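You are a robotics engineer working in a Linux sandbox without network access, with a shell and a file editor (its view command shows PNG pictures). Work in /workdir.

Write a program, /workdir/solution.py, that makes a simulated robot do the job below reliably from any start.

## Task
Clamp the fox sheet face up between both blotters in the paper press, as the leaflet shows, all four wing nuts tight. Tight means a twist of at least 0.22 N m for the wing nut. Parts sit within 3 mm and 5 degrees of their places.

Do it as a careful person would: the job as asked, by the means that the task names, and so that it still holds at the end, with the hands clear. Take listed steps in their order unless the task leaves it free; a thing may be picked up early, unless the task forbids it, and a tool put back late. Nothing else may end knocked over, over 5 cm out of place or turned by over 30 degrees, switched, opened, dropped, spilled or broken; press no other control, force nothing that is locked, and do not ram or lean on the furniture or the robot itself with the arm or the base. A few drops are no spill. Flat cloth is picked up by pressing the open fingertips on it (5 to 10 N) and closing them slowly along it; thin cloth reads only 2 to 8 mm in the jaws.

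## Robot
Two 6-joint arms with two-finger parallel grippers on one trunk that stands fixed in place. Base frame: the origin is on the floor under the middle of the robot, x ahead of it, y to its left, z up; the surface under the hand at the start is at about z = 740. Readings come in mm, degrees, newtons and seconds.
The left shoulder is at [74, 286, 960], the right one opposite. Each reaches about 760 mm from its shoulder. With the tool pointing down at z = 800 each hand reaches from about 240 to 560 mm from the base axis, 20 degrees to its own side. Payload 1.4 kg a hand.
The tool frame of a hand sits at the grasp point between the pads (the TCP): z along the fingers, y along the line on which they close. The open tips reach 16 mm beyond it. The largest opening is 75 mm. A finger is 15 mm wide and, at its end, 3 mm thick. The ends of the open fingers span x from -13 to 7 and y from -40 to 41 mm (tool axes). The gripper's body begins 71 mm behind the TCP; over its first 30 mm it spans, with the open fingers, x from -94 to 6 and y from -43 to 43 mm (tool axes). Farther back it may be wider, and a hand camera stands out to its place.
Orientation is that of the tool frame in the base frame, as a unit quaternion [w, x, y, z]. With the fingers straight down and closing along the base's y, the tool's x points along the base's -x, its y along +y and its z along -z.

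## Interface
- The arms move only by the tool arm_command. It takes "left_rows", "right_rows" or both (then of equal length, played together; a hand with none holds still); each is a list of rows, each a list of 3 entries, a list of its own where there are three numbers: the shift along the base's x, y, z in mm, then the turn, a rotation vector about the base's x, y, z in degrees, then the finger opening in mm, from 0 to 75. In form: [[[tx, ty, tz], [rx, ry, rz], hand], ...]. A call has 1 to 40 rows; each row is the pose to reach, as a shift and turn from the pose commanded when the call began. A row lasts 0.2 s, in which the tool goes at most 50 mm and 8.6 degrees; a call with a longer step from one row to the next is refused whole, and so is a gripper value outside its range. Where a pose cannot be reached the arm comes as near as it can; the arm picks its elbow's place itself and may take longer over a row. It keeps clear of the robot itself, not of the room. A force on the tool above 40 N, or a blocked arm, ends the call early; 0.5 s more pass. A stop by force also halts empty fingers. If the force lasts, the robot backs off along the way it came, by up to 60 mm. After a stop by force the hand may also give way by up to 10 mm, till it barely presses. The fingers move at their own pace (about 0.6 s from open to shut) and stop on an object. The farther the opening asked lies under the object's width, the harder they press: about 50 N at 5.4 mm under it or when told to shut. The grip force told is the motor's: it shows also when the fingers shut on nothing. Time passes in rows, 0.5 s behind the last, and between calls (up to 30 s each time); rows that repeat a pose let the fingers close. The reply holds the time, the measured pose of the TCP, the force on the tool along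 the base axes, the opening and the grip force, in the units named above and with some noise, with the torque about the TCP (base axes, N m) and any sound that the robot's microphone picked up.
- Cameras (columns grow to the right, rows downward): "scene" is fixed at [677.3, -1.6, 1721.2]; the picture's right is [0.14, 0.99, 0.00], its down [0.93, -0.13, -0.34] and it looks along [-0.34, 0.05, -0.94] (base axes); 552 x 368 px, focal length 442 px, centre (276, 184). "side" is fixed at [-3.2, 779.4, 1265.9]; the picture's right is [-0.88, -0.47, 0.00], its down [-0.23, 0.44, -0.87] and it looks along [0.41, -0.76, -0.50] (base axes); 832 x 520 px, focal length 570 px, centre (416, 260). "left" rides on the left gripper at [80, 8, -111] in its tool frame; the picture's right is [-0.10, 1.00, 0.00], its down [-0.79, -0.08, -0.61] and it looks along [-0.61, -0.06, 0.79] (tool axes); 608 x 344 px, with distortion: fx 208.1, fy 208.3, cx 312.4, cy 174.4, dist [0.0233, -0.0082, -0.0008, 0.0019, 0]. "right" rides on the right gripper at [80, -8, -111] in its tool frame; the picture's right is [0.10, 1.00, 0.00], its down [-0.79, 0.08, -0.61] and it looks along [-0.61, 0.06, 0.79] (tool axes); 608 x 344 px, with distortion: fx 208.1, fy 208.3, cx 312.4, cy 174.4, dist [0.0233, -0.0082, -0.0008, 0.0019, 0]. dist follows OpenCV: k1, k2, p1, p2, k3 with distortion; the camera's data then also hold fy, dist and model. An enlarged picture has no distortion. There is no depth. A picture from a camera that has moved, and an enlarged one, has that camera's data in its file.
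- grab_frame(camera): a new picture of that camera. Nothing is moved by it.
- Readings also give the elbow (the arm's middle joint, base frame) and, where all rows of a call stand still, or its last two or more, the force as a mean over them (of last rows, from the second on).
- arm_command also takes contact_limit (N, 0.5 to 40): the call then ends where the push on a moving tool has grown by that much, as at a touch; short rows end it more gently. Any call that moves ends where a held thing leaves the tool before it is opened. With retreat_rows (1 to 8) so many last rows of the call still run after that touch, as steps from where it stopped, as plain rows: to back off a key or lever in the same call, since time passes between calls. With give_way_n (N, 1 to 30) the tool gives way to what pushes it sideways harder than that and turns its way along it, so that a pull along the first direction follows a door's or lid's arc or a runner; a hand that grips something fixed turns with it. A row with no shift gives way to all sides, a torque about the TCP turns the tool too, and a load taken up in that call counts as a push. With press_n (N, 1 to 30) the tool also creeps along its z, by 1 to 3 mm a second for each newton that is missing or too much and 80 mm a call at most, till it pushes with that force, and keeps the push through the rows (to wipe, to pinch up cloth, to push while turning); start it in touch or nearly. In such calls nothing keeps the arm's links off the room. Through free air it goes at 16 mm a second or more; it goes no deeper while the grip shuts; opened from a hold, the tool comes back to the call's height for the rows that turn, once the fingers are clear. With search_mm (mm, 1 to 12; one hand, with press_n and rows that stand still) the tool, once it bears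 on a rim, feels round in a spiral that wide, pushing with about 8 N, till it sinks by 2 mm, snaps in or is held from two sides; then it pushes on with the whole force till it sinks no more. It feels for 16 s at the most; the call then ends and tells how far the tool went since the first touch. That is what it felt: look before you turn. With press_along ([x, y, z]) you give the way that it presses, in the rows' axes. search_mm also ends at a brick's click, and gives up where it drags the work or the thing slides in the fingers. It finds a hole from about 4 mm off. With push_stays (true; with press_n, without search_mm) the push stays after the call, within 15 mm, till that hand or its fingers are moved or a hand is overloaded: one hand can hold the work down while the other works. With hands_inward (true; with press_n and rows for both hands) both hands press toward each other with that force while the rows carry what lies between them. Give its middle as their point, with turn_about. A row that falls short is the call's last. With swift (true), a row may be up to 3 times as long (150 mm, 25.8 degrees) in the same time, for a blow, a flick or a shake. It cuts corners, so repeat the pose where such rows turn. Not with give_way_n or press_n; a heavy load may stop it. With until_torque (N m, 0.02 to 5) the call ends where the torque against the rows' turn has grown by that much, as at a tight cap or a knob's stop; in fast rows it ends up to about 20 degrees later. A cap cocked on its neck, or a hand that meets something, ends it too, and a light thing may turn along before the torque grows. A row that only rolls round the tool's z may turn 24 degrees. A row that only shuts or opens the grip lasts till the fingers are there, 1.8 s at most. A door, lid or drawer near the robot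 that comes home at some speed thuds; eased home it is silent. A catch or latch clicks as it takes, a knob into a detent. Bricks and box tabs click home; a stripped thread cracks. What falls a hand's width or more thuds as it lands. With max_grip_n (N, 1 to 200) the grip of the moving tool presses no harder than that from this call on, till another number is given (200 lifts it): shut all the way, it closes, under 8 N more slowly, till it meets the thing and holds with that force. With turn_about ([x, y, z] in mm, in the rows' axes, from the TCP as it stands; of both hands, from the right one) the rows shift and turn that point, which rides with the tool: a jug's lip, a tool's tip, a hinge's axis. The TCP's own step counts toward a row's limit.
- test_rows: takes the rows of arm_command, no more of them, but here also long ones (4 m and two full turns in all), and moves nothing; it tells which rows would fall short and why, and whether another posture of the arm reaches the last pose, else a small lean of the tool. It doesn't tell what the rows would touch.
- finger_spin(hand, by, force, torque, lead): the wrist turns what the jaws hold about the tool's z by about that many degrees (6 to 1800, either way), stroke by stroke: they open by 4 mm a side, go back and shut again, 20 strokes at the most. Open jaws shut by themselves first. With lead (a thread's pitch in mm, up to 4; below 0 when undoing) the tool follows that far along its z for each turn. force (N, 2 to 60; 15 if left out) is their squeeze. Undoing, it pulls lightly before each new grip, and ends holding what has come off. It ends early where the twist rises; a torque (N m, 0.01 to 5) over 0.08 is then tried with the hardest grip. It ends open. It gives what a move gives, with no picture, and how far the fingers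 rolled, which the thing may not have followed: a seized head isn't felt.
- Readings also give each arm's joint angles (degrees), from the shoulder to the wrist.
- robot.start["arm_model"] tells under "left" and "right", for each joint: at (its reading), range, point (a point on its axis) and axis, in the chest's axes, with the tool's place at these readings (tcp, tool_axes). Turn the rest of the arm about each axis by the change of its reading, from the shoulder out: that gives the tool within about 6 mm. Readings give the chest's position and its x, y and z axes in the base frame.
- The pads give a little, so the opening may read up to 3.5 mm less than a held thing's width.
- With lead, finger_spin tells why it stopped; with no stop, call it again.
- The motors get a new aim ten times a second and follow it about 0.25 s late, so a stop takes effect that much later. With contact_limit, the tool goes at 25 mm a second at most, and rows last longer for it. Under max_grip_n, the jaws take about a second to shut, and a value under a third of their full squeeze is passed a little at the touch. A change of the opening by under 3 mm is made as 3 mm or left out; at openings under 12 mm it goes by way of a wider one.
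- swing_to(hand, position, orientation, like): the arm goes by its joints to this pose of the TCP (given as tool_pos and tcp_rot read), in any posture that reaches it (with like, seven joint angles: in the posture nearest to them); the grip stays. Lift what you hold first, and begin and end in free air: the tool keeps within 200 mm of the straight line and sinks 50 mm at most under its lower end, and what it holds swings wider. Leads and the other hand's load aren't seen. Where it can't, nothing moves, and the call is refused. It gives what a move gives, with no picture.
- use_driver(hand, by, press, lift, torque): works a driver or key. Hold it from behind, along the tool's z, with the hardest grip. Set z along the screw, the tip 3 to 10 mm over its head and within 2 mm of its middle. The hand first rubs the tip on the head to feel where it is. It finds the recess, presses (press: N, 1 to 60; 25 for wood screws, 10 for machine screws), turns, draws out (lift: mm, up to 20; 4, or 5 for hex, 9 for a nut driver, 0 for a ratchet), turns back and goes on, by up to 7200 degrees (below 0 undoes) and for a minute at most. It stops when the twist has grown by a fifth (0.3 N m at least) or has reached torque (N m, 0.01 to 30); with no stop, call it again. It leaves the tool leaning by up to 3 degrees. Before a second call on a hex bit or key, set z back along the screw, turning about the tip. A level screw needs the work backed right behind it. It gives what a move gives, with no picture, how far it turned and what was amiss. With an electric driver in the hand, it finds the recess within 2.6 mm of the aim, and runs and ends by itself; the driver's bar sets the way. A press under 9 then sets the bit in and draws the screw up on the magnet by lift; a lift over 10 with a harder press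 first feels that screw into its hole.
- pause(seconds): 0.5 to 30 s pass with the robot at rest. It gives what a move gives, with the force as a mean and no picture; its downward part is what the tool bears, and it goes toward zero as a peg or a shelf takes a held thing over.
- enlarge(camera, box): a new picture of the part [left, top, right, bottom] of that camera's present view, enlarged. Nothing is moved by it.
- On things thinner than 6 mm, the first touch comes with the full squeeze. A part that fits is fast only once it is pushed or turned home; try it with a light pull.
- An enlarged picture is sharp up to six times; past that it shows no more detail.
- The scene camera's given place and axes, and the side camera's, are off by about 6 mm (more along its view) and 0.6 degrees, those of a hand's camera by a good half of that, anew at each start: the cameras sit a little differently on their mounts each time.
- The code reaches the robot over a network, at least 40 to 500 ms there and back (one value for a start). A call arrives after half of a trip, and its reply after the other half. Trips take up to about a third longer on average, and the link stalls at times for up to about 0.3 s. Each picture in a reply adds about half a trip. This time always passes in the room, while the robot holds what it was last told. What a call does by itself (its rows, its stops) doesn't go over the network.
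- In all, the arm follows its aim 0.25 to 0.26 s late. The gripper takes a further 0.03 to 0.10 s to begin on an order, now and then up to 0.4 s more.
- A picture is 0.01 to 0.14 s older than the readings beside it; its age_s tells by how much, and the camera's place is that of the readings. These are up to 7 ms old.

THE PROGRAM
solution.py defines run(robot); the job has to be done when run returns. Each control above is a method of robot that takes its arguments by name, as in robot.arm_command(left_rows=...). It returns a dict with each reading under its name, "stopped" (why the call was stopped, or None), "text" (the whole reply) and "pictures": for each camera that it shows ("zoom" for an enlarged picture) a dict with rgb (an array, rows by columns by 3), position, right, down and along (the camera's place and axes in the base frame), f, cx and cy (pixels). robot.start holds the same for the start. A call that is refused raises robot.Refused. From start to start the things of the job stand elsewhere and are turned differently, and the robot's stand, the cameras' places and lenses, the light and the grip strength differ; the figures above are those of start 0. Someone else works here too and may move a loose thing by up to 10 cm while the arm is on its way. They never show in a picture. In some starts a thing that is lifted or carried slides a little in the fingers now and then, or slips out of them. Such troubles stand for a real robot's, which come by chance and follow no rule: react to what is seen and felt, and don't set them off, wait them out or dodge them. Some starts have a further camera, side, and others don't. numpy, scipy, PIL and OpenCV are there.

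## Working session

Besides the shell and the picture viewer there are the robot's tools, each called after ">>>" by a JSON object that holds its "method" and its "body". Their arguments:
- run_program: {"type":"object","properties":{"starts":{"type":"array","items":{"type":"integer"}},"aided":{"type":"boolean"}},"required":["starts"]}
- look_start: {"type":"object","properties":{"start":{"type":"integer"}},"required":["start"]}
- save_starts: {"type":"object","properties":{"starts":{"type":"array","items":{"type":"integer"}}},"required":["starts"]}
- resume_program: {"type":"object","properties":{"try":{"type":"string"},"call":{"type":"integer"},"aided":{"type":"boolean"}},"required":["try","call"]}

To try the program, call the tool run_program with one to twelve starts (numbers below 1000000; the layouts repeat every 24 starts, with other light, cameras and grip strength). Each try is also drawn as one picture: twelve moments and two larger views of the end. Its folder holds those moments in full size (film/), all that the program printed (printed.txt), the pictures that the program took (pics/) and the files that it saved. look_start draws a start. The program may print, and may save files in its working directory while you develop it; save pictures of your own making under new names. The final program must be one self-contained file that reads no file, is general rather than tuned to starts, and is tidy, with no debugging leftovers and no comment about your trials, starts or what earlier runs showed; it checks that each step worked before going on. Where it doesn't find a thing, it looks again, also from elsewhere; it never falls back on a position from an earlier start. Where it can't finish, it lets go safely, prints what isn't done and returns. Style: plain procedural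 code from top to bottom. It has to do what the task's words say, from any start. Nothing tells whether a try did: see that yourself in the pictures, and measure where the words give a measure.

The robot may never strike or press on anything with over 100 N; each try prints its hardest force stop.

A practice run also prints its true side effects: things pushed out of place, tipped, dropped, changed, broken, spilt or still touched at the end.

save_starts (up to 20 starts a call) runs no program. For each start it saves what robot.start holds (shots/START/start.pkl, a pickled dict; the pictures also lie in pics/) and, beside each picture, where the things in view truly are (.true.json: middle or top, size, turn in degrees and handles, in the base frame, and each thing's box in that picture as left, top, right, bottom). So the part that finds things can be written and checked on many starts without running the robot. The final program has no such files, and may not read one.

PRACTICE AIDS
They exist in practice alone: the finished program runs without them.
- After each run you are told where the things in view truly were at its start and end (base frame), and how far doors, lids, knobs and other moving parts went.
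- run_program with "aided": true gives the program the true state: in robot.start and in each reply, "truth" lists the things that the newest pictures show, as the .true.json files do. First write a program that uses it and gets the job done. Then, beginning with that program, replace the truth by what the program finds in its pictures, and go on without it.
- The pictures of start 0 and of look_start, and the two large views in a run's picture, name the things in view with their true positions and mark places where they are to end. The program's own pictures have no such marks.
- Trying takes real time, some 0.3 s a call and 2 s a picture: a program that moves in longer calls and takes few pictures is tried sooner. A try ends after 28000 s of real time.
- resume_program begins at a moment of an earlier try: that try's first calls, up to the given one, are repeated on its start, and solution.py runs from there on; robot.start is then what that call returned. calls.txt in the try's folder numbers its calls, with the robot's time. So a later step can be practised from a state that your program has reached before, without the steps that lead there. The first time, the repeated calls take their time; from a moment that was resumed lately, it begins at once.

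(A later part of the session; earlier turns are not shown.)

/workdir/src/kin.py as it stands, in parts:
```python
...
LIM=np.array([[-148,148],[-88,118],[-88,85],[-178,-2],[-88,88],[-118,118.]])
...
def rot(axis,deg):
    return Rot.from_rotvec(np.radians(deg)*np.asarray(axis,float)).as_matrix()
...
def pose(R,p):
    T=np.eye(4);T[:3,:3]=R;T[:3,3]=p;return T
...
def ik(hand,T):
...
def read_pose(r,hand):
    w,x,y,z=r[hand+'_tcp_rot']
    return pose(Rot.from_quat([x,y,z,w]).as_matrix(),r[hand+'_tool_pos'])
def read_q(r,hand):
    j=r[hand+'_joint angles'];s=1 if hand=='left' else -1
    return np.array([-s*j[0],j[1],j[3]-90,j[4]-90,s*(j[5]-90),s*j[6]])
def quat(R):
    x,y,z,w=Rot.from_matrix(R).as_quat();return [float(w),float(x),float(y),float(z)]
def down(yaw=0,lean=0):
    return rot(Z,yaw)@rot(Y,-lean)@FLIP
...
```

View /workdir/pics/m.png

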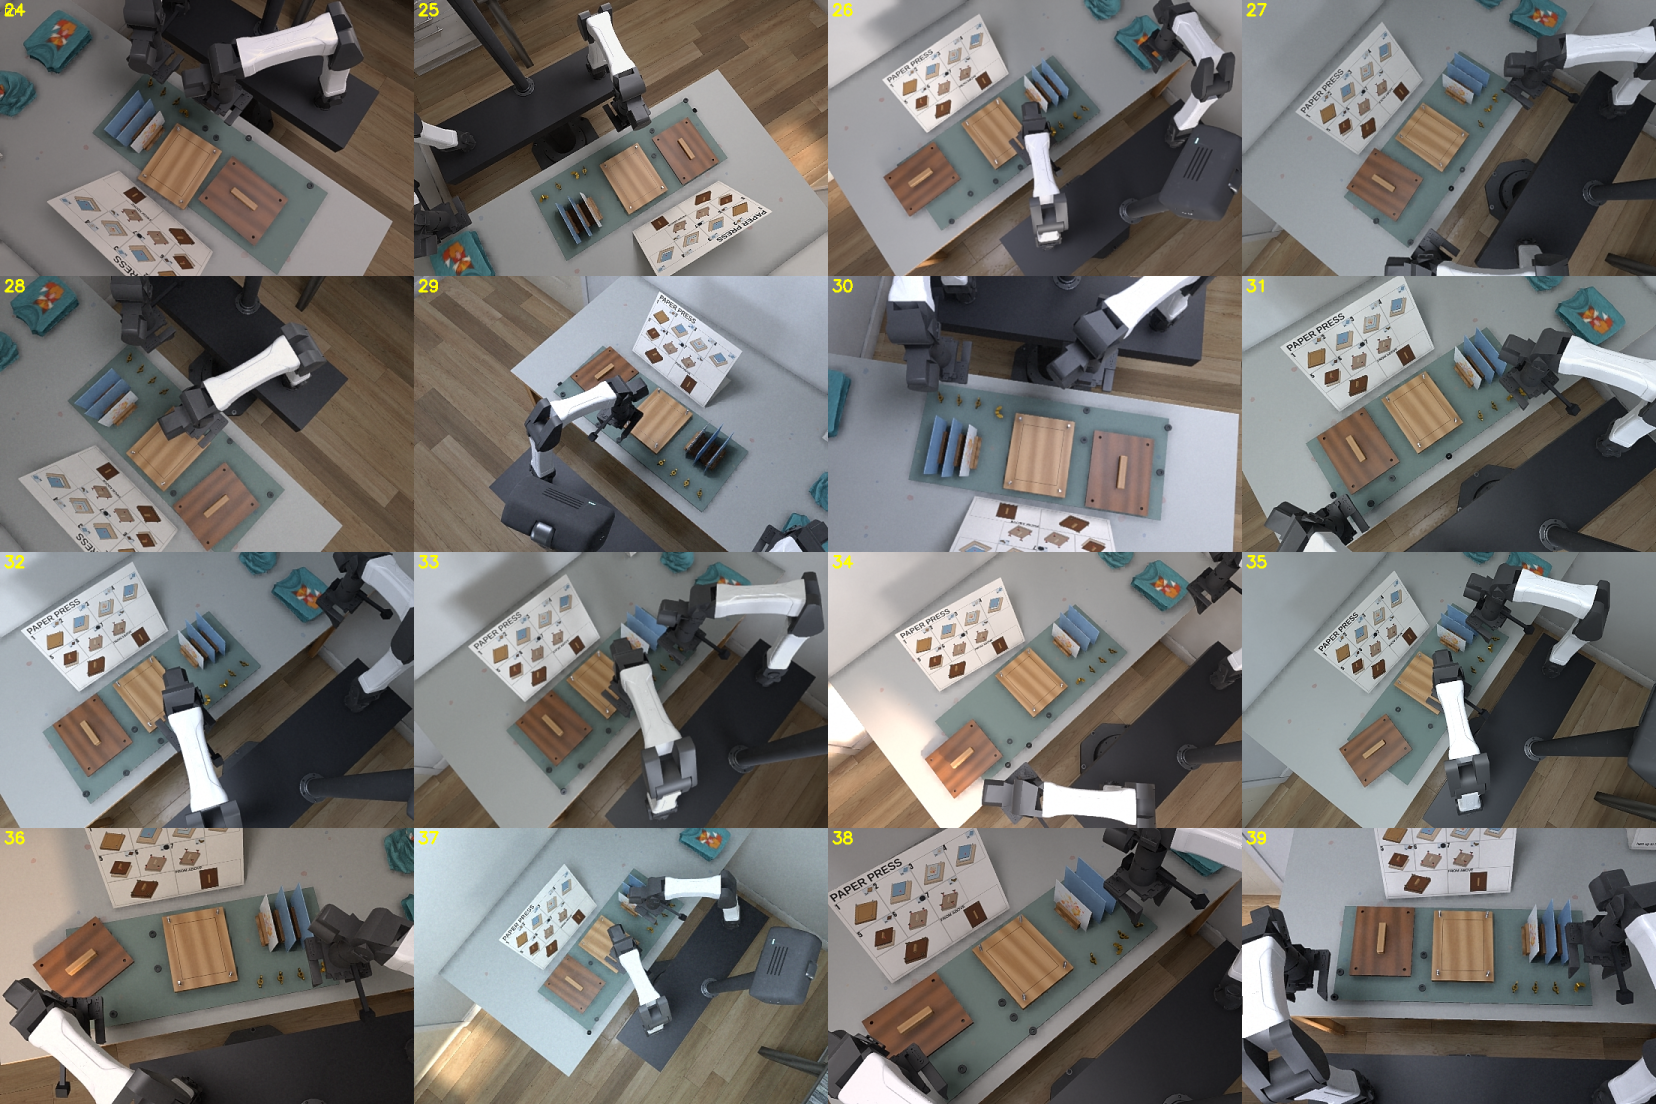

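```bash
cd /workdir; cat > solution.py <<'E'
import sys; sys.path.insert(0,'/workdir/src')
from kin import *
import pickle
def proj(p,P):
    d=np.asarray(P,float)-p['position'];z=d@p['along']
    return np.array([p['cx']+p['f']*(d@p['right'])/z,p['cy']+p['f']*(d@p['down'])/z]),z
def run(robot):
    log=[]
    B=[t for t in robot.start['truth'] if t['name']=='press base'][0]
    b=np.array(B['centre'])
    def sw(h,T):
        a,m=ik(h,T);s=1 if h=='left' else -1
        try: return robot.swing_to(hand=h,position=T[:3,3].tolist(),orientation=quat(T[:3,:3]),like=[-s*a[0],a[1],0,a[2]+90,a[3]+90,90+s*a[4],s*a[5]])
        except robot.Refused as e: print('refused',T[:3,3],e)
    park={'left':pose(down(60),[230,560,1020]),'right':pose(down(-60),[230,-560,1020])}
    for h in park: sw(h,park[h])
    p=robot.start['pictures']['scene'];(u,v),z=proj(p,b);hh=330*p['f']/z/2
    scene=robot.enlarge(camera='scene',box=[int(u-hh*1.5),int(max(0,v-hh)),int(u+hh*1.5),int(min(368,v+hh))])['pictures']['zoom']
    rng=np.random.default_rng(0)
    for h in ('left','right'):
        n=0
        while n<22:
            R=rot(X,rng.uniform(-35,35))@down(0,rng.uniform(-10,40))@rot(Z,rng.uniform(-130,130))
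            along=R@[-.45,0,.89]
            if along[2]>-.6: continue
            aim=b+rng.uniform(-30,30,3)*[1,1,0]
            T=pose(R,aim-along*rng.uniform(200,330)-R@[80,0,-111])
            a,m=ik(h,T)
            if m<4 or (a<LIM[:,0]+3).any() or (a>LIM[:,1]-3).any(): continue
            pts=np.array([[0,0,16],[-94,60,-71],[-94,-60,-71],[95,0,-111],[0,40,16],[0,-40,16]])@R.T+T[:3,3]
            if (pts[:,2]<np.where(pts[:,1]<b[1]-120,905,850)).any() or pts[:,0].max()>b[0]+130: continue
            up=T.copy();up[2,3]+=60
            r=sw(h,T)
            if r is None: continue
            n+=1
            r=robot.pause(seconds=.5)
            z=robot.enlarge(camera=h,box=[110,0,500,220])['pictures']['zoom']
            log.append((h,T,r,z))
        sw(h,park[h])
    pickle.dump((B,scene,robot.start['arm_model'],log),open('log.pkl','wb'))
    if abs(p['position'][1]-327.1)<1:
        out=[]
        for gap in (75,0):
          for R in (down(0,80),down(0,80)@rot(Z,90)):
            sw('left',pose(R,[600,330,1100]))
            robot.arm_command(left_rows=[[[0,0,0],[0,0,0],gap]]*3)
            r=robot.pause(seconds=.5)
            (u,v),z=proj(p,[490,330,1110]);hh=280*p['f']/z/2
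            out.append((r,robot.enlarge(camera='scene',box=[int(max(0,u-hh*1.5)),int(max(0,v-hh)),int(min(552,u+hh*1.5)),int(min(368,v+hh))])['pictures']['zoom']))
        pickle.dump(out,open('grip.pkl','wb'))
E
```

```text
(no output)
```

>>> {"method": "run_program", "body": {"starts": [9,6,16], "aided": true}}

```text
start 9: the program ran to its end; ended at 143 s after 153 calls; force stops 0; side effects: none; picture: runs/007_start9/film.png
truly, at the start (base frame, mm): press base middle [508.0, 100.0, 776.0], turned -90.0 degrees; blotter middle [533.0, -158.0, 815.0], turned 90.0 degrees; fox sheet middle [533.0, -111.0, 805.0], turned -90.0 degrees; blotter middle [533.0, -208.0, 815.0], turned 90.0 degrees; press plate middle [523.0, 355.0, 767.0], turned -90.0 degrees; spacer washer middle [341.0, 387.0, 752.0], turned 169.0 degrees; spacer washer middle [358.0, 223.0, 752.0], turned 139.0 degrees; spacer washer middle [415.0, 476.0, 752.0], turned 172.0 degrees; spacer washer middle [322.0, 489.0, 749.0], turned 23.0 degrees; wing nut middle [376.0, -60.0, 758.0], turned 160.0 degrees; wing nut middle [376.0, -122.0, 758.0], turned 175.0 degrees; wing nut middle [376.0, -184.0, 758.0], turned -170.0 degrees; wing nut middle [376.0, -246.0, 758.0], turned -155.0 degrees; press drawing board middle [488.0, 100.0, 744.0], turned -90.0 degrees; sheet holder middle [533.0, -160.0, 762.0], turned -90.0 degrees
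truly, at the end (base frame, mm): press base middle [508.0, 100.0, 776.0], turned -90.0 degrees; blotter middle [533.0, -158.0, 815.0], turned 90.0 degrees; fox sheet middle [533.0, -111.0, 805.0], turned -90.0 degrees; blotter middle [533.0, -208.0, 815.0], turned 90.0 degrees; press plate middle [523.0, 355.0, 767.0], turned -90.0 degrees; spacer washer middle [341.0, 387.0, 752.0], turned 169.0 degrees; spacer washer middle [358.0, 223.0, 752.0], turned 139.0 degrees; spacer washer middle [415.0, 476.0, 752.0], turned 172.0 degrees; spacer washer middle [322.0, 489.0, 749.0], turned 23.0 degrees; wing nut middle [376.0, -60.0, 758.0], turned 160.0 degrees; wing nut middle [376.0, -122.0, 758.0], turned 175.0 degrees; wing nut middle [376.0, -184.0, 758.0], turned -170.0 degrees; wing nut middle [376.0, -246.0, 758.0], turned -155.0 degrees; folded shirt middle [453.0, -645.0, 771.0], turned -89.0 degrees; folded shirt middle [463.0, -640.0, 750.0], turned -91.0 degrees; leaflet middle [777.0, 158.0, 873.0], turned -91.0 degrees

start 6: the program ran to its end; ended at 159 s after 137 calls; force stops 0; side effects: none; picture: runs/007_start6/film.png
truly, at the start (base frame, mm): press base middle [508.0, 0.0, 776.0], turned -90.0 degrees; blotter middle [533.0, -258.0, 815.0], turned 90.0 degrees; fox sheet middle [533.0, -211.0, 805.0], turned -90.0 degrees; blotter middle [533.0, -308.0, 815.0], turned 90.0 degrees; press plate middle [523.0, 255.0, 767.0], turned -90.0 degrees; spacer washer middle [344.0, 128.0, 752.0], turned 7.0 degrees; spacer washer middle [440.0, 132.0, 752.0], turned 25.0 degrees; spacer washer middle [504.0, 379.0, 752.0], turned -63.0 degrees; spacer washer middle [360.0, 392.0, 752.0], turned -139.0 degrees; wing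 nut middle [394.0, -150.0, 756.0], turned -165.0 degrees; wing nut middle [376.0, -222.0, 758.0], turned 175.0 degrees; wing nut middle [376.0, -284.0, 758.0], turned -170.0 degrees; wing nut middle [376.0, -346.0, 758.0], turned -155.0 degrees; sheet holder middle [533.0, -260.0, 762.0], turned -90.0 degrees; press drawing board middle [488.0, 0.0, 744.0], turned -90.0 degrees
truly, at the end (base frame, mm): press base middle [508.0, 0.0, 776.0], turned -90.0 degrees; blotter middle [533.0, -258.0, 815.0], turned 90.0 degrees; fox sheet middle [533.0, -211.0, 805.0], turned -90.0 degrees; blotter middle [533.0, -308.0, 815.0], turned 90.0 degrees; press plate middle [523.0, 255.0, 767.0], turned -90.0 degrees; spacer washer middle [344.0, 128.0, 752.0], turned 7.0 degrees; spacer washer middle [440.0, 132.0, 752.0], turned 25.0 degrees; spacer washer middle [504.0, 379.0, 752.0], turned -63.0 degrees; spacer washer middle [360.0, 392.0, 752.0], turned -139.0 degrees; wing nut middle [394.0, -150.0, 756.0], turned -165.0 degrees; wing nut middle [376.0, -222.0, 758.0], turned 175.0 degrees; wing nut middle [376.0, -284.0, 758.0], turned -170.0 degrees; wing nut middle [376.0, -346.0, 758.0], turned -155.0 degrees; folded shirt middle [453.0, -745.0, 771.0], turned -89.0 degrees; folded shirt middle [463.0, -741.0, 750.0], turned -91.0 degrees

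start 16: the program ran to its end; ended at 125 s after 137 calls; force stops 0; side effects: none; picture: runs/007_start16/film.png
truly, at the start (base frame, mm): press base middle [458.0, 50.0, 776.0], turned -90.0 degrees; blotter middle [483.0, -208.0, 815.0], turned 90.0 degrees; fox sheet middle [483.0, -161.0, 805.0], turned -90.0 degrees; blotter middle [483.0, -258.0, 815.0], turned 90.0 degrees; press plate middle [510.0, 300.0, 767.0], turned 3.0 degrees; spacer washer middle [273.0, 221.0, 749.0], turned -74.0 degrees; spacer washer middle [311.0, 273.0, 752.0], turned 90.0 degrees; spacer washer middle [320.0, 448.0, 750.0], turned -138.0 degrees; spacer washer middle [286.0, 394.0, 752.0], turned -94.0 degrees; wing nut middle [326.0, -110.0, 758.0], turned 160.0 degrees; wing nut middle [326.0, -172.0, 758.0], turned 175.0 degrees; wing nut middle [326.0, -234.0, 758.0], turned -170.0 degrees; wing nut middle [326.0, -296.0, 758.0], turned -155.0 degrees; sheet holder middle [483.0, -210.0, 762.0], turned -90.0 degrees; press drawing board middle [438.0, 50.0, 744.0], turned -90.0 degrees
truly, at the end (base frame, mm): press base middle [458.0, 50.0, 776.0], turned -90.0 degrees; blotter middle [483.0, -208.0, 815.0], turned 90.0 degrees; fox sheet middle [483.0, -161.0, 805.0], turned -90.0 degrees; blotter middle [483.0, -258.0, 815.0], turned 90.0 degrees; press plate middle [510.0, 300.0, 767.0], turned 3.0 degrees; spacer washer middle [273.0, 221.0, 749.0], turned -74.0 degrees; spacer washer middle [311.0, 273.0, 752.0], turned 90.0 degrees; spacer washer middle [320.0, 448.0, 750.0], turned -138.0 degrees; spacer washer middle [286.0, 394.0, 752.0], turned -94.0 degrees; wing nut middle [326.0, -110.0, 758.0], turned 160.0 degrees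; wing nut middle [326.0, -172.0, 758.0], turned 175.0 degrees; wing nut middle [326.0, -234.0, 758.0], turned -170.0 degrees; wing nut middle [326.0, -296.0, 758.0], turned -155.0 degrees; folded shirt middle [403.0, -695.0, 771.0], turned -89.0 degrees; folded shirt middle [413.0, -691.0, 750.0], turned -91.0 degrees
```

```bash
cd /workdir; ls runs; cat runs/00[789]*/printed.txt | cut -c1-200 | head; python3 - <<'E'
import sys; sys.path.insert(0,'/workdir/src')
from kin import *
import pickle,glob
out=pickle.load(open(glob.glob('runs/*/grip.pkl')[0],'rb'))
ims=[]
for i,(r,p) in enumerate(out):
    T=read_pose(r,'left');s=2.5
    a=np.arange(-280,40,1/s);b=np.arange(-150,120,1/s)
    if i%2==0: G=np.stack(np.broadcast_arrays(-44,b[:,None]+15,a[None]),-1)
    else: G=np.stack(np.broadcast_arrays(b[:,None],0,a[None]),-1)
    d=G@T[:3,:3].T+T[:3,3]-p['position'];z=d@p['along']
    im=cv2.remap(p['rgb'],(p['cx']+p['f']*(d@p['right'])/z-.5).astype('f4'),(p['cy']+p['f']*(d@p['down'])/z-.5).astype('f4'),cv2.INTER_CUBIC)[:,:,::-1]
    im=(255*(im/255.)**.6).astype('u1')
    for zz in range(-250,40,50): cv2.line(im,(int((zz+280)*s),0),(int((zz+280)*s),999),(0,255,255),1);cv2.putText(im,str(zz),(int((zz+280)*s),30),0,.5,(0,0,255),1)
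    for yy in range(-100,120,50): v=int((yy+150-(15 if i%2==0 else 0))*s);cv2.line(im,(0,v),(999,v),(0,255,255),1);cv2.putText(im,str(yy),(0,v),0,.5,(0,0,255),1)
    ims.append(im)
cv2.imwrite('pics/m.png',np.vstack([np.hstack(ims[:2]),np.hstack(ims[2:])]))
E
```

```text
003_start0
004_start0
005_start9
006_start9
007_start16
007_start6
007_start9
```

View /workdir/pics/m.png

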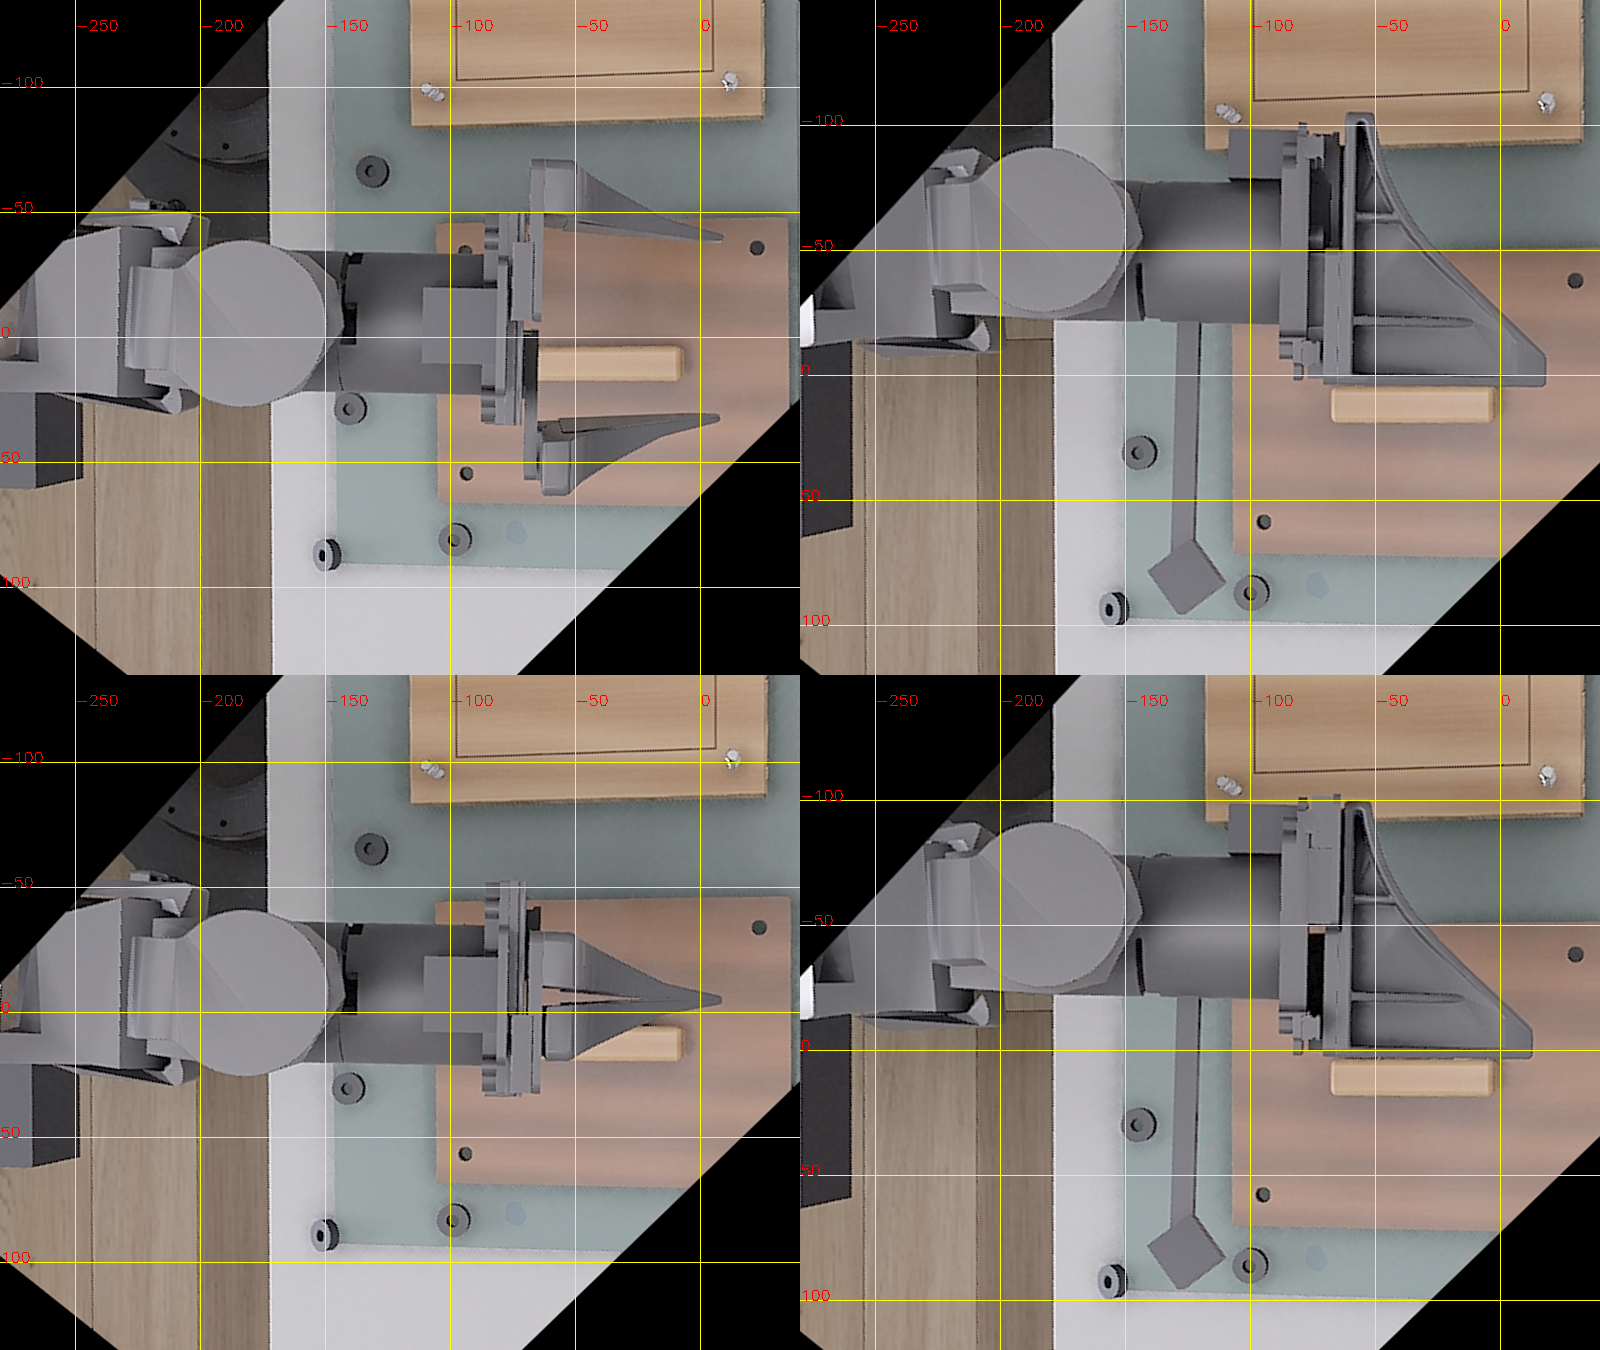

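```bash
cd /workdir; cat > src/vis.py <<'E'
from kin import *
def inv(T): return np.linalg.inv(T)
def apply(T,P): return np.asarray(P,float)@T[:3,:3].T+T[:3,3]
def twist(T,d):
    return pose(Rot.from_rotvec(d[3:],degrees=True).as_matrix()@T[:3,:3],T[:3,3]+d[:3])
def gap6(A,B):
    return np.r_[B[:3,3]-A[:3,3],Rot.from_matrix(B[:3,:3]@A[:3,:3].T).as_rotvec(degrees=True)]
def view(p,T=None):
    if T is None: T=pose(Rot.from_matrix(np.c_[p['right'],p['down'],p['along']]).as_matrix(),p['position'])
    return dict(img=p['rgb'].astype('f4'),T=T,f=p['f'],c=np.array([p['cx'],p['cy']]))
def project(v,P):
    q=(np.asarray(P,float)-v['T'][:3,3])@v['T'][:3,:3]
    return q[...,:2]/np.maximum(q[...,2:],1)*v['f']+v['c']
def sample(img,uv):
    m=(uv.reshape(uv.shape[0],-1,2)-.5).astype('f4')
    o=cv2.remap(img,m,None,cv2.INTER_LINEAR,borderMode=cv2.BORDER_REPLICATE)
    return o.reshape(uv.shape[:-1]+img.shape[2:])
def ramp(x,a,b): return np.clip((x-a)/(b-a),0,1)
def chroma(c):
    l=np.log(c+4);return l[...,0]-l[...,1],l[...,2]-l[...,1],l[...,1]
def wood(c):
    r,b,g=chroma(c);return ramp(r-b,.10,.22)*ramp(r,0,.06)
def ring(P,n):
    P=np.asarray(P,float);Q=np.roll(P,-1,0);f=(np.arange(n)+.5)/n
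    return (P[:,None]+(Q-P)[:,None]*f[:,None]).reshape(-1,3),np.repeat((Q-P)/np.linalg.norm(Q-P,axis=1)[:,None],n,0)
def rect(a,b,z): return np.array([[a,b,z],[-a,b,z],[-a,-b,z],[a,-b,z]],float)
def line_rule(a,m,b):
    side=np.minimum(a[...,1],b[...,1])
    return np.clip((side-m[...,1])/(side+10),0,1)*wood(a)*wood(b)
def find_edges(v,T,P,D,rule,span,k=2.):
    uv=project(v,apply(T,P));t=project(v,apply(T,P+.1*D))-uv;t/=np.linalg.norm(t,axis=1)[:,None]+1e-12
    n=np.c_[-t[:,1],t[:,0]]
    h,w=v['img'].shape[:2]
    ok=(uv>3).all(1)&(uv[:,0]<w-3)&(uv[:,1]<h-3)
    K=int(round(2*k));s=np.arange(-int(2*span)-K-1,int(2*span)+K+2)/2
    prof=sample(v['img'],uv[:,None,None]+s[:,None,None]*n[:,None,None]+np.array([-1.5,0,1.5])[:,None]*t[:,None,None]).mean(2)
    sc=rule(prof[:,:-2*K],prof[:,K:-K],prof[:,2*K:]);s=s[K:-K]
    pk=sc[:,1:-1]*(sc[:,1:-1]>=sc[:,:-2])*(sc[:,1:-1]>=sc[:,2:])
    i=np.argmax(pk*(1-.6*(s[1:-1]/span)**2),1)+1;j=np.arange(len(i))
    a,b,c=sc[j,i-1],sc[j,i],sc[j,i+1]
    off=s[i]+.25*np.clip((a-c)/(a-2*b+c-1e-9),-1,1)
    return uv+off[:,None]*n,n,ramp(pk[j,i-1],.03,.12)*ok,ok
def fit(views,T,model,sigma,spans,prior=None):
    prior=T if prior is None else prior
    for span in spans:
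        obs=[]
        for v in views:
            for P,D,rule in model(apply(inv(T),v['T'][:3,3])):
                obs.append((v,P)+find_edges(v,T,P,D,rule,span))
        w0=np.concatenate([o[4] for o in obs])
        res=lambda U:np.concatenate([((project(v,apply(U,P))-uv)*n).sum(1) for v,P,uv,n,_,_ in obs])
        for it in range(6):
            r=res(T);J=np.array([res(twist(T,e*.01))-r for e in np.eye(6)]).T/.01
            c=max(.6,span*.7*.6**it);w=w0/(1+(r/c)**2)**2/max(1,c)**2
            H=J.T@(J*w[:,None])+np.diag(1/np.square(sigma))
            T=twist(T,-np.linalg.solve(H,J.T@(w*r)+gap6(prior,T)/np.square(sigma)))
    r=res(T);good=w0*(abs(r)<1.2)
    return T,dict(q=good.sum()/len(good),rms=np.sqrt((good*r*r).sum()/(good.sum()+1e-9)),H=H,obs=obs,good=good)
def coarse(v,m,cands,inner,outer,reach):
    best=(-9,)
    s=max(1,int(reach/20));g=np.arange(-reach,reach+1,s);sh=np.stack(np.meshgrid(g,g),-1).reshape(-1,2)
    m=cv2.GaussianBlur(m.astype('f4'),(0,0),s*.7)
    for T in cands:
        a,b=project(v,apply(T,inner)),project(v,apply(T,outer))
        sc=(sample(m,a+sh[:,None])-sample(m,b+sh[:,None])).mean(1);i=sc.argmax()
        if sc[i]>best[0]: best=(sc[i],T,sh[i])
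    sc,T,d=best
    z=apply(inv(v['T']),T[:3,3])[2]
    return twist(T,np.r_[v['T'][:3,:2]@d*z/v['f'],0,0,0]),sc
def draw(v,info,name=None):
    im=np.ascontiguousarray(v['img'][:,:,::-1].astype('u1'));i=0
    for vv,P,uv,n,w,ok in info['obs']:
        g=info['good'][i:i+len(P)];i+=len(P)
        if vv is not v: continue
        for p,gg,ww in zip(uv,g,w):
            if abs(p).max()<5000: cv2.circle(im,(int(p[0]),int(p[1])),1,(0,255,0) if gg>.3 else (0,0,255) if ww>.3 else (255,0,0),-1)
    if name: cv2.imwrite(name,im)
    return im
E
cat > cal1.py <<'E'
import sys; sys.path.insert(0,'/workdir/src')
from vis import *
import pickle
np.set_printoptions(precision=2,suppress=True,linewidth=170,formatter={'float':lambda x:f'{x:6.2f}'})
LA,LB=float(sys.argv[1]),float(sys.argv[2])
def base_model(eye): return [ring(rect(LA,LB,0),30)+(line_rule,)]
def outline(eye): return [ring(rect(118,95,0),30)+(lambda a,m,b:np.clip(wood(a)-wood(b),0,1)*np.abs(a-b).sum(-1)/(a+b+20).sum(-1),)]
OUT={}
ims=[]
for s in (9,6,16):
    B,scene,am,log=pickle.load(open(f'runs/007_start{s}/log.pkl','rb'))
    TB=pose(np.eye(3),[B['centre'][0],B['centre'][1],769])
    def loc(v,reach):
        m=wood(v['img'])*ramp(chroma(v['img'])[2],3.5,4.2)
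        c=[twist(TB,np.r_[(v['T'][:3,3]-TB[:3,3])*k,0,0,a]) for a in (-6,-3,0,3,6) for k in(-.04,0,.04)]
        T,sc=coarse(v,m,c,ring(rect(113,90,0),15)[0],ring(rect(124,101,-5),15)[0],reach)
        T,i=fit([v],T,base_model,[30,30,30,5,5,5],[20,12,8,4,2,2])
        return T,i,sc
    v=view(scene);T,i,sc=loc(v,40);print(s,'scene',gap6(TB,T),i['q'],i['rms'])
    D=[]
    for h,C,r,z in log:
        v=view(z);T,i,sc=loc(v,70)
        cam=TB@inv(T)@v['T'];R=read_pose(r,h)
        if s==9 and h=='left':print(h,read_q(r,h),gap6(v['T'],cam),'%.2f %.2f %.2f'%(sc,i['q'],i['rms']))
        if s==9:ims.append(draw(v,i))
        if i['q']>.4: D.append((h,C,r,v['T'],cam,i['H'],TB))
    OUT[s]=D;print(len(D))
pickle.dump(OUT,open('cal1.pkl','wb'))
cv2.imwrite('pics/m.png',np.vstack([np.hstack([x[:340] for x in ims[i:i+3]]) for i in range(0,9,3)]))
E
python3 cal1.py 86.5 65.5
```

```text
9 scene [ -4.35  -7.32  -9.03  -0.58  -0.19  -0.13] 1.0 0.04025371629643334
left [-27.90  52.50 -48.20  -9.80  10.70 -102.30] [ -2.69  -7.38   8.04   2.28  -0.25  -0.16] 0.73 0.89 0.07
left [ -6.50  21.80  14.30 -51.00 -28.60  91.50] [ -2.02  -4.11  -1.64   1.68  -0.39   0.21] 0.72 0.90 0.07
left [-26.00  27.30   4.60 -53.00   3.90 -102.10] [ -5.90  -2.42   6.83   2.23  -0.26   0.67] 0.66 0.91 0.06
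left [-41.90  23.40   2.20 -34.70  27.80 -77.00] [ -8.24  -5.55   6.55   2.03  -1.11   0.18] 0.79 0.97 0.11
left [-42.50  39.60 -21.90 -20.20  29.90 -80.80] [ -6.90  -4.91   7.62   1.76  -1.26   0.15] 0.71 0.94 0.08
left [ -5.20  20.30  10.40 -43.40 -22.80 -96.00] [ -5.01  -1.22   6.68   2.29   0.51   0.08] 0.56 0.96 0.06
left [-44.40  32.50  -1.60 -38.30  38.70  -9.40] [ -5.21  -6.88   3.76   1.64  -0.89   0.08] 0.69 0.93 0.05
left [-36.70  29.30  -9.60 -31.70  15.00 113.30] [ -2.78  -3.48   0.77   1.42  -1.20  -0.31] 0.75 0.93 0.07
left [ -7.60  18.70  16.30 -51.60 -24.20  42.20] [ -1.48  -3.31   1.38   1.44   0.12   0.09] 0.70 0.96 0.04
left [ -9.10  21.80   6.50 -42.40 -26.60   9.90] [ -1.72  -2.19   4.63   1.68   0.29   0.27] 0.63 0.87 0.07
left [-18.80  26.70  -2.50 -39.80  -2.90 -63.80] [ -5.31  -3.13   8.42   2.15   0.08   0.44] 0.62 0.88 0.06
left [-22.10   0.00  37.00 -71.60  -1.90 111.80] [ -2.28  -0.51  -1.13   1.41  -0.81   0.80] 0.75 0.94 0.06
left [-25.40  46.70 -38.30  -9.10   1.90 -46.10] [ -2.19  -6.05   9.02   2.18  -0.29   0.01] 0.73 0.85 0.07
left [-41.30  44.30 -26.80 -18.60  22.00  47.90] [ -1.25  -5.28   1.13   1.42  -0.80  -0.27] 0.64 1.00 0.04
left [-19.50  47.50 -31.70 -19.50   0.00 108.70] [  1.33  -1.08   1.09   1.49  -0.62  -0.07] 0.65 0.98 0.12
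left [-34.00  29.70 -10.80 -30.40  13.90 -81.50] [ -6.26  -4.95   7.82   2.34  -0.64   0.41] 0.80 1.00 0.07
left [-16.20  38.00 -19.90 -26.50 -12.00  53.30] [ -0.76  -3.99   1.34   1.50  -0.35  -0.19] 0.73 0.98 0.05
left [-31.60  30.20   1.50 -47.00  12.70   0.80] [ -3.60  -5.02   4.49   1.71  -0.23   0.28] 0.65 0.94 0.04
left [-33.40  25.20   5.60 -46.80  11.50 -25.60] [ -5.07  -4.58   5.80   1.92  -0.36   0.46] 0.66 0.94 0.08
left [-27.90  24.80  -3.90 -36.20  -0.80 102.10] [ -2.71  -2.85  -0.45   1.52  -1.00  -0.07] 0.71 0.89 0.04
left [-21.60  35.50 -15.40 -31.30  -1.60  -6.60] [ -2.82  -6.40   6.31   1.91  -0.02  -0.05] 0.69 0.97 0.04
left [-39.00  34.40  -6.80 -37.20  25.60  -7.30] [ -4.81  -7.49   4.11   1.74  -0.59   0.00] 0.69 0.97 0.05
44
6 scene [ -9.74  -2.83 -17.12  -0.30   0.72   0.27] 1.0 0.04556655996299989
44
16 scene [  3.84  -6.69 -13.76  -0.52   0.40   0.19] 1.0 0.038897121459580825
44
```

View /workdir/pics/m.png

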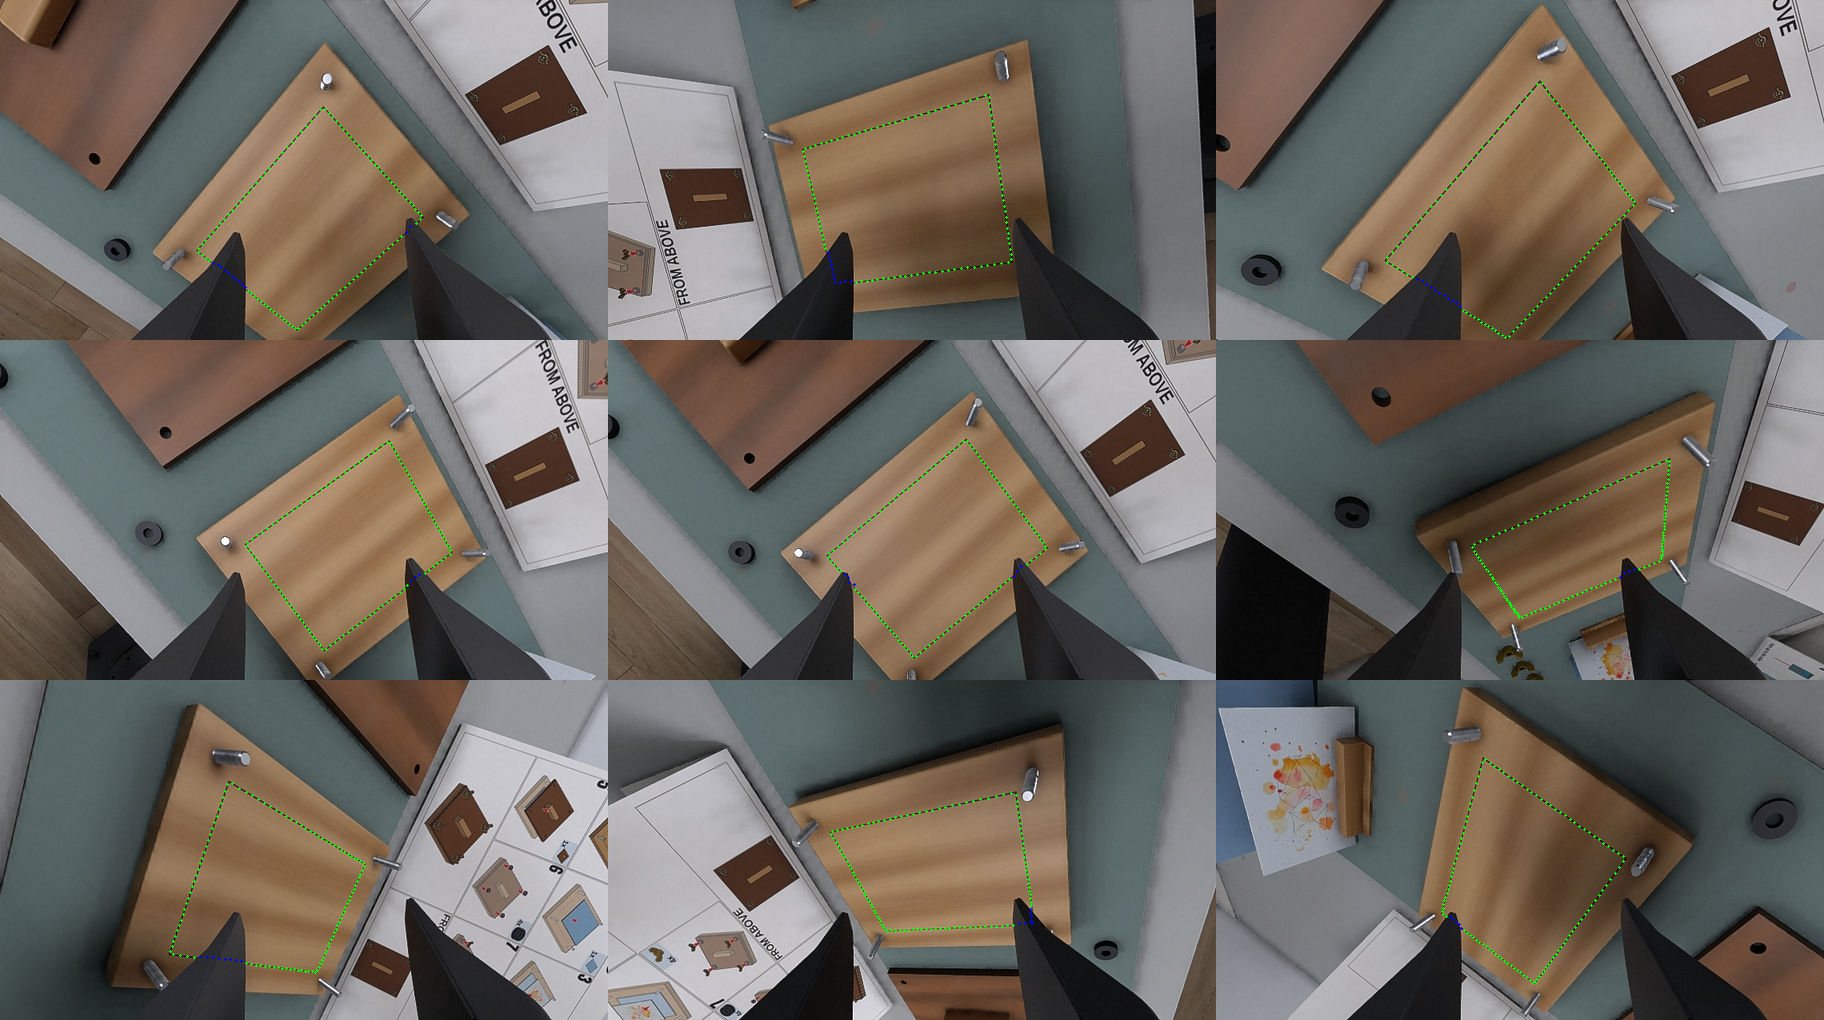

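```bash
cd /workdir; cat > cal2.py <<'E'
import sys; sys.path.insert(0,'/workdir/src')
from vis import *
import pickle
from scipy.optimize import least_squares
np.set_printoptions(precision=2,suppress=True,linewidth=170,formatter={'float':lambda x:f'{x:6.2f}'})
OUT=pickle.load(open('cal1.pkl','rb'))
def frames(hand,a):
    R=rot(Z,a[0]);p=ROOT[hand].copy();F=[(p,Z)];p=p+R@[20,0,0];F.append((p,R@Y))
    R=R@rot(Y,a[1]);p=p+R@[0,0,264];F.append((p,R@Y))
    R=R@rot(Y,a[2]);p=p+R@[245,0,60];F.append((p,R@Y))
    R=R@rot(Y,a[3]);p=p+R@[0,0,-74];F.append((p,R@X))
    R=R@rot(X,a[4]);F.append((p,R@Z));R=R@rot(Z,a[5])@FLIP
    return F,pose(R,p+R@[44,0,166.3])
def grav(hand,a):
    F,T=frames(hand,a)
    ms=[(1,1.4,(F[1][0]+F[2][0])/2),(2,1.0,F[2][0]*.4+F[3][0]*.6),(3,.47,F[4][0]),(4,.4,F[4][0]+T[:3,2]*20),(5,.7,F[4][0]+T[:3,2]*85)]
    return np.array([sum(np.cross(c-F[j][0],[0,0,-9.81*m])@F[j][1] for k,m,c in ms if k>=j) for j in range(6)])/1000
for s,D in OUT.items():
  for h in('left','right'):
    d=[x for x in D if x[0]==h]
    M0=np.mean([inv(read_pose(x[2],h))@x[3] for x in d],0);M0[:3,:3]=Rot.from_matrix(M0[:3,:3]).as_matrix()
    Q=[ik(h,x[3]@inv(M0))[0] for x in d];G=[grav(h,q) for q in Q];E=[ik(h,x[1])[0]-q for x,q in zip(d,Q)]
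    if s==9: print(h,'mount',M0[:3,3],Rot.from_matrix(M0[:3,:3]).as_rotvec(degrees=True),M0[:3,:3].T.round(4).tolist())
    def res(p,mode):
        o=[]
        for x,q,g,e in zip(d,Q,G,E):
            dq=p[:6]+('c' in mode)*p[12:18]*g+('b' in mode)*p[18:24]*np.tanh(g/.1)+('d' in mode)*p[24:30]*np.tanh(e/.15)+('s' in mode)*p[35:41]*q/100
            T=fk(h,q+dq)@twist(M0,p[6:12])
            if 'w' in mode: T=twist(T,np.r_[p[30:33],0,0,0])
            c=x[4].copy();c[:3,3]=x[6][:3,3]+(c[:3,3]-x[6][:3,3])*(1+p[33]/100)
            o.append(gap6(T,c)*[1,1,1,4,4,4])
        return np.r_[np.ravel(o),p*.05]
    for mode in ('w','wc','wcb','wcd','wcbd','wcbds'):
        r=least_squares(res,np.zeros(41),args=(mode,));e=r.fun[:-41].reshape(-1,6)/[1,1,1,4,4,4];p=r.x
        print(s,h,mode.ljust(6),'rms',e.std(0))
        if mode=='wcbd': print('    off',p[:6],'mount',p[6:12],'\n    comp',p[12:18],'gback',p[18:24],'\n    dback',p[24:30],'w',p[30:34])
E
python3 cal2.py
```

```text
left mount [ 80.29   8.15 -110.98] [-28.43 -31.38  91.81] [[-0.0983, 0.9952, 0.0], [-0.787, -0.0777, -0.6121], [-0.6091, -0.0602, 0.7908]]
9 left w      rms [  0.67   0.92   0.63   0.11   0.13   0.15]
9 left wc     rms [  0.63   0.94   0.61   0.11   0.12   0.15]
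9 left wcb    rms [  0.63   0.94   0.61   0.12   0.11   0.15]
9 left wcd    rms [  0.50   0.65   0.40   0.11   0.11   0.08]
9 left wcbd   rms [  0.50   0.65   0.40   0.11   0.11   0.08]
    off [ -0.53  -0.87   0.75   0.37   2.05   0.69] mount [ -3.18  -0.77  -3.98   0.36   0.30   0.53] 
    comp [ -0.00   0.08  -0.13   0.38  -0.16  -0.00] gback [  0.00  -0.87   0.75  -0.02   0.07   0.00] 
    dback [ -0.18  -0.08  -0.03  -0.02  -0.00  -0.07] w [  3.18  -4.17  -6.42  -1.50]
9 left wcbds  rms [  0.42   0.60   0.41   0.11   0.10   0.07]
right mount [ 80.49  -7.73 -110.25] [-30.55 -27.73  81.12] [[0.0971, 0.9953, 0.0001], [-0.7871, 0.0769, -0.612], [-0.6092, 0.0593, 0.7908]]
9 right w      rms [  1.17   0.72   1.13   0.07   0.10   0.13]
9 right wc     rms [  1.14   0.83   0.87   0.08   0.10   0.12]
9 right wcb    rms [  1.14   0.83   0.87   0.09   0.10   0.12]
9 right wcd    rms [  1.14   0.69   0.80   0.09   0.10   0.09]
9 right wcbd   rms [  1.13   0.69   0.79   0.10   0.09   0.09]
    off [  0.71  -0.57   2.94  -4.42  -2.59   0.11] mount [  3.02  -0.38  -4.56   0.01  -0.07   0.28] 
    comp [ -0.00   0.07  -0.89   0.92  -0.44  -0.00] gback [ -0.00  -0.57   2.94   0.07   0.12  -0.00] 
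    dback [ -0.11   0.02  -0.05   0.01  -0.04  -0.04] w [-14.93   1.04  -3.09  -0.63]
9 right wcbds  rms [  0.91   0.60   0.59   0.10   0.08   0.08]
6 left w      rms [  0.91   0.88   1.02   0.13   0.13   0.14]
6 left wc     rms [  0.89   0.91   0.98   0.13   0.11   0.13]
6 left wcb    rms [  0.88   0.91   0.95   0.13   0.11   0.14]
6 left wcd    rms [  0.71   0.69   0.85   0.12   0.09   0.07]
6 left wcbd   rms [  0.70   0.69   0.78   0.12   0.08   0.07]
    off [ -0.39  -0.39   0.32   2.89   1.81   0.01] mount [  1.66  -0.43  -5.89   0.17   0.69   1.18] 
    comp [ -0.00   0.07  -0.16   0.38  -0.80  -0.00] gback [  0.00  -0.39   0.32   0.38   0.25  -0.00] 
    dback [ -0.17  -0.07   0.09   0.11  -0.08  -0.06] w [ 10.95  -1.76  -6.07   0.11]
6 left wcbds  rms [  0.69   0.67   0.78   0.11   0.08   0.06]
6 right w      rms [  0.85   0.99   1.20   0.10   0.10   0.18]
6 right wc     rms [  0.85   0.99   0.98   0.12   0.12   0.18]
6 right wcb    rms [  0.84   0.99   0.97   0.13   0.12   0.18]
6 right wcd    rms [  0.56   0.61   0.88   0.11   0.10   0.11]
6 right wcbd   rms [  0.56   0.60   0.88   0.11   0.10   0.11]
    off [ -0.29  -0.35   2.48   1.58   0.35   2.88] mount [  2.75  -1.14  -5.68   0.10   0.36  -0.78] 
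    comp [  0.00   0.03  -0.81   0.43  -0.21  -0.00] gback [  0.00  -0.35   2.48   0.19   0.03   0.00] 
    dback [ -0.16  -0.08   0.00   0.02  -0.05  -0.05] w [  7.91   1.84  -5.93  -0.57]
6 right wcbds  rms [  0.56   0.57   0.82   0.10   0.11   0.11]
16 left w      rms [  0.71   0.77   0.89   0.11   0.17   0.15]
16 left wc     rms [  0.67   0.76   0.82   0.11   0.14   0.16]
16 left wcb    rms [  0.66   0.78   0.81   0.09   0.13   0.16]
16 left wcd    rms [  0.51   0.51   0.75   0.10   0.14   0.08]
16 left wcbd   rms [  0.51   0.54   0.73   0.09   0.11   0.07]
    off [  0.28  -0.35   1.06   0.58  -0.92   0.31] mount [ -5.38  -0.31   4.59  -0.49   0.05  -0.39] 
    comp [  0.00   0.04  -0.31  -0.08   0.12  -0.00] gback [ -0.00  -0.35   1.06   0.25   0.08  -0.00] 
    dback [ -0.17  -0.06  -0.09  -0.01  -0.04  -0.03] w [  3.47  -0.25  -4.08  -1.50]
16 left wcbds  rms [  0.48   0.55   0.62   0.08   0.09   0.07]
16 right w      rms [  0.82   0.79   1.36   0.11   0.11   0.19]
16 right wc     rms [  0.79   0.80   1.24   0.12   0.12   0.19]
16 right wcb    rms [  0.79   0.80   1.24   0.12   0.12   0.19]
16 right wcd    rms [  0.61   0.68   1.17   0.12   0.12   0.16]
16 right wcbd   rms [  0.61   0.68   1.17   0.13   0.12   0.16]
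    off [  0.23  -0.21   1.60   0.23  -1.73  -1.22] mount [  2.13   0.17  -2.08  -0.42   0.34   0.58] 
    comp [  0.00  -0.01  -0.49   0.57   0.14  -0.00] gback [  0.00  -0.21   1.60  -0.13   0.04  -0.00] 
    dback [ -0.14   0.03  -0.01   0.04  -0.01  -0.07] w [  0.62   1.82  -5.05  -1.83]
16 right wcbds  rms [  0.62   0.65   1.18   0.12   0.12   0.15]
```

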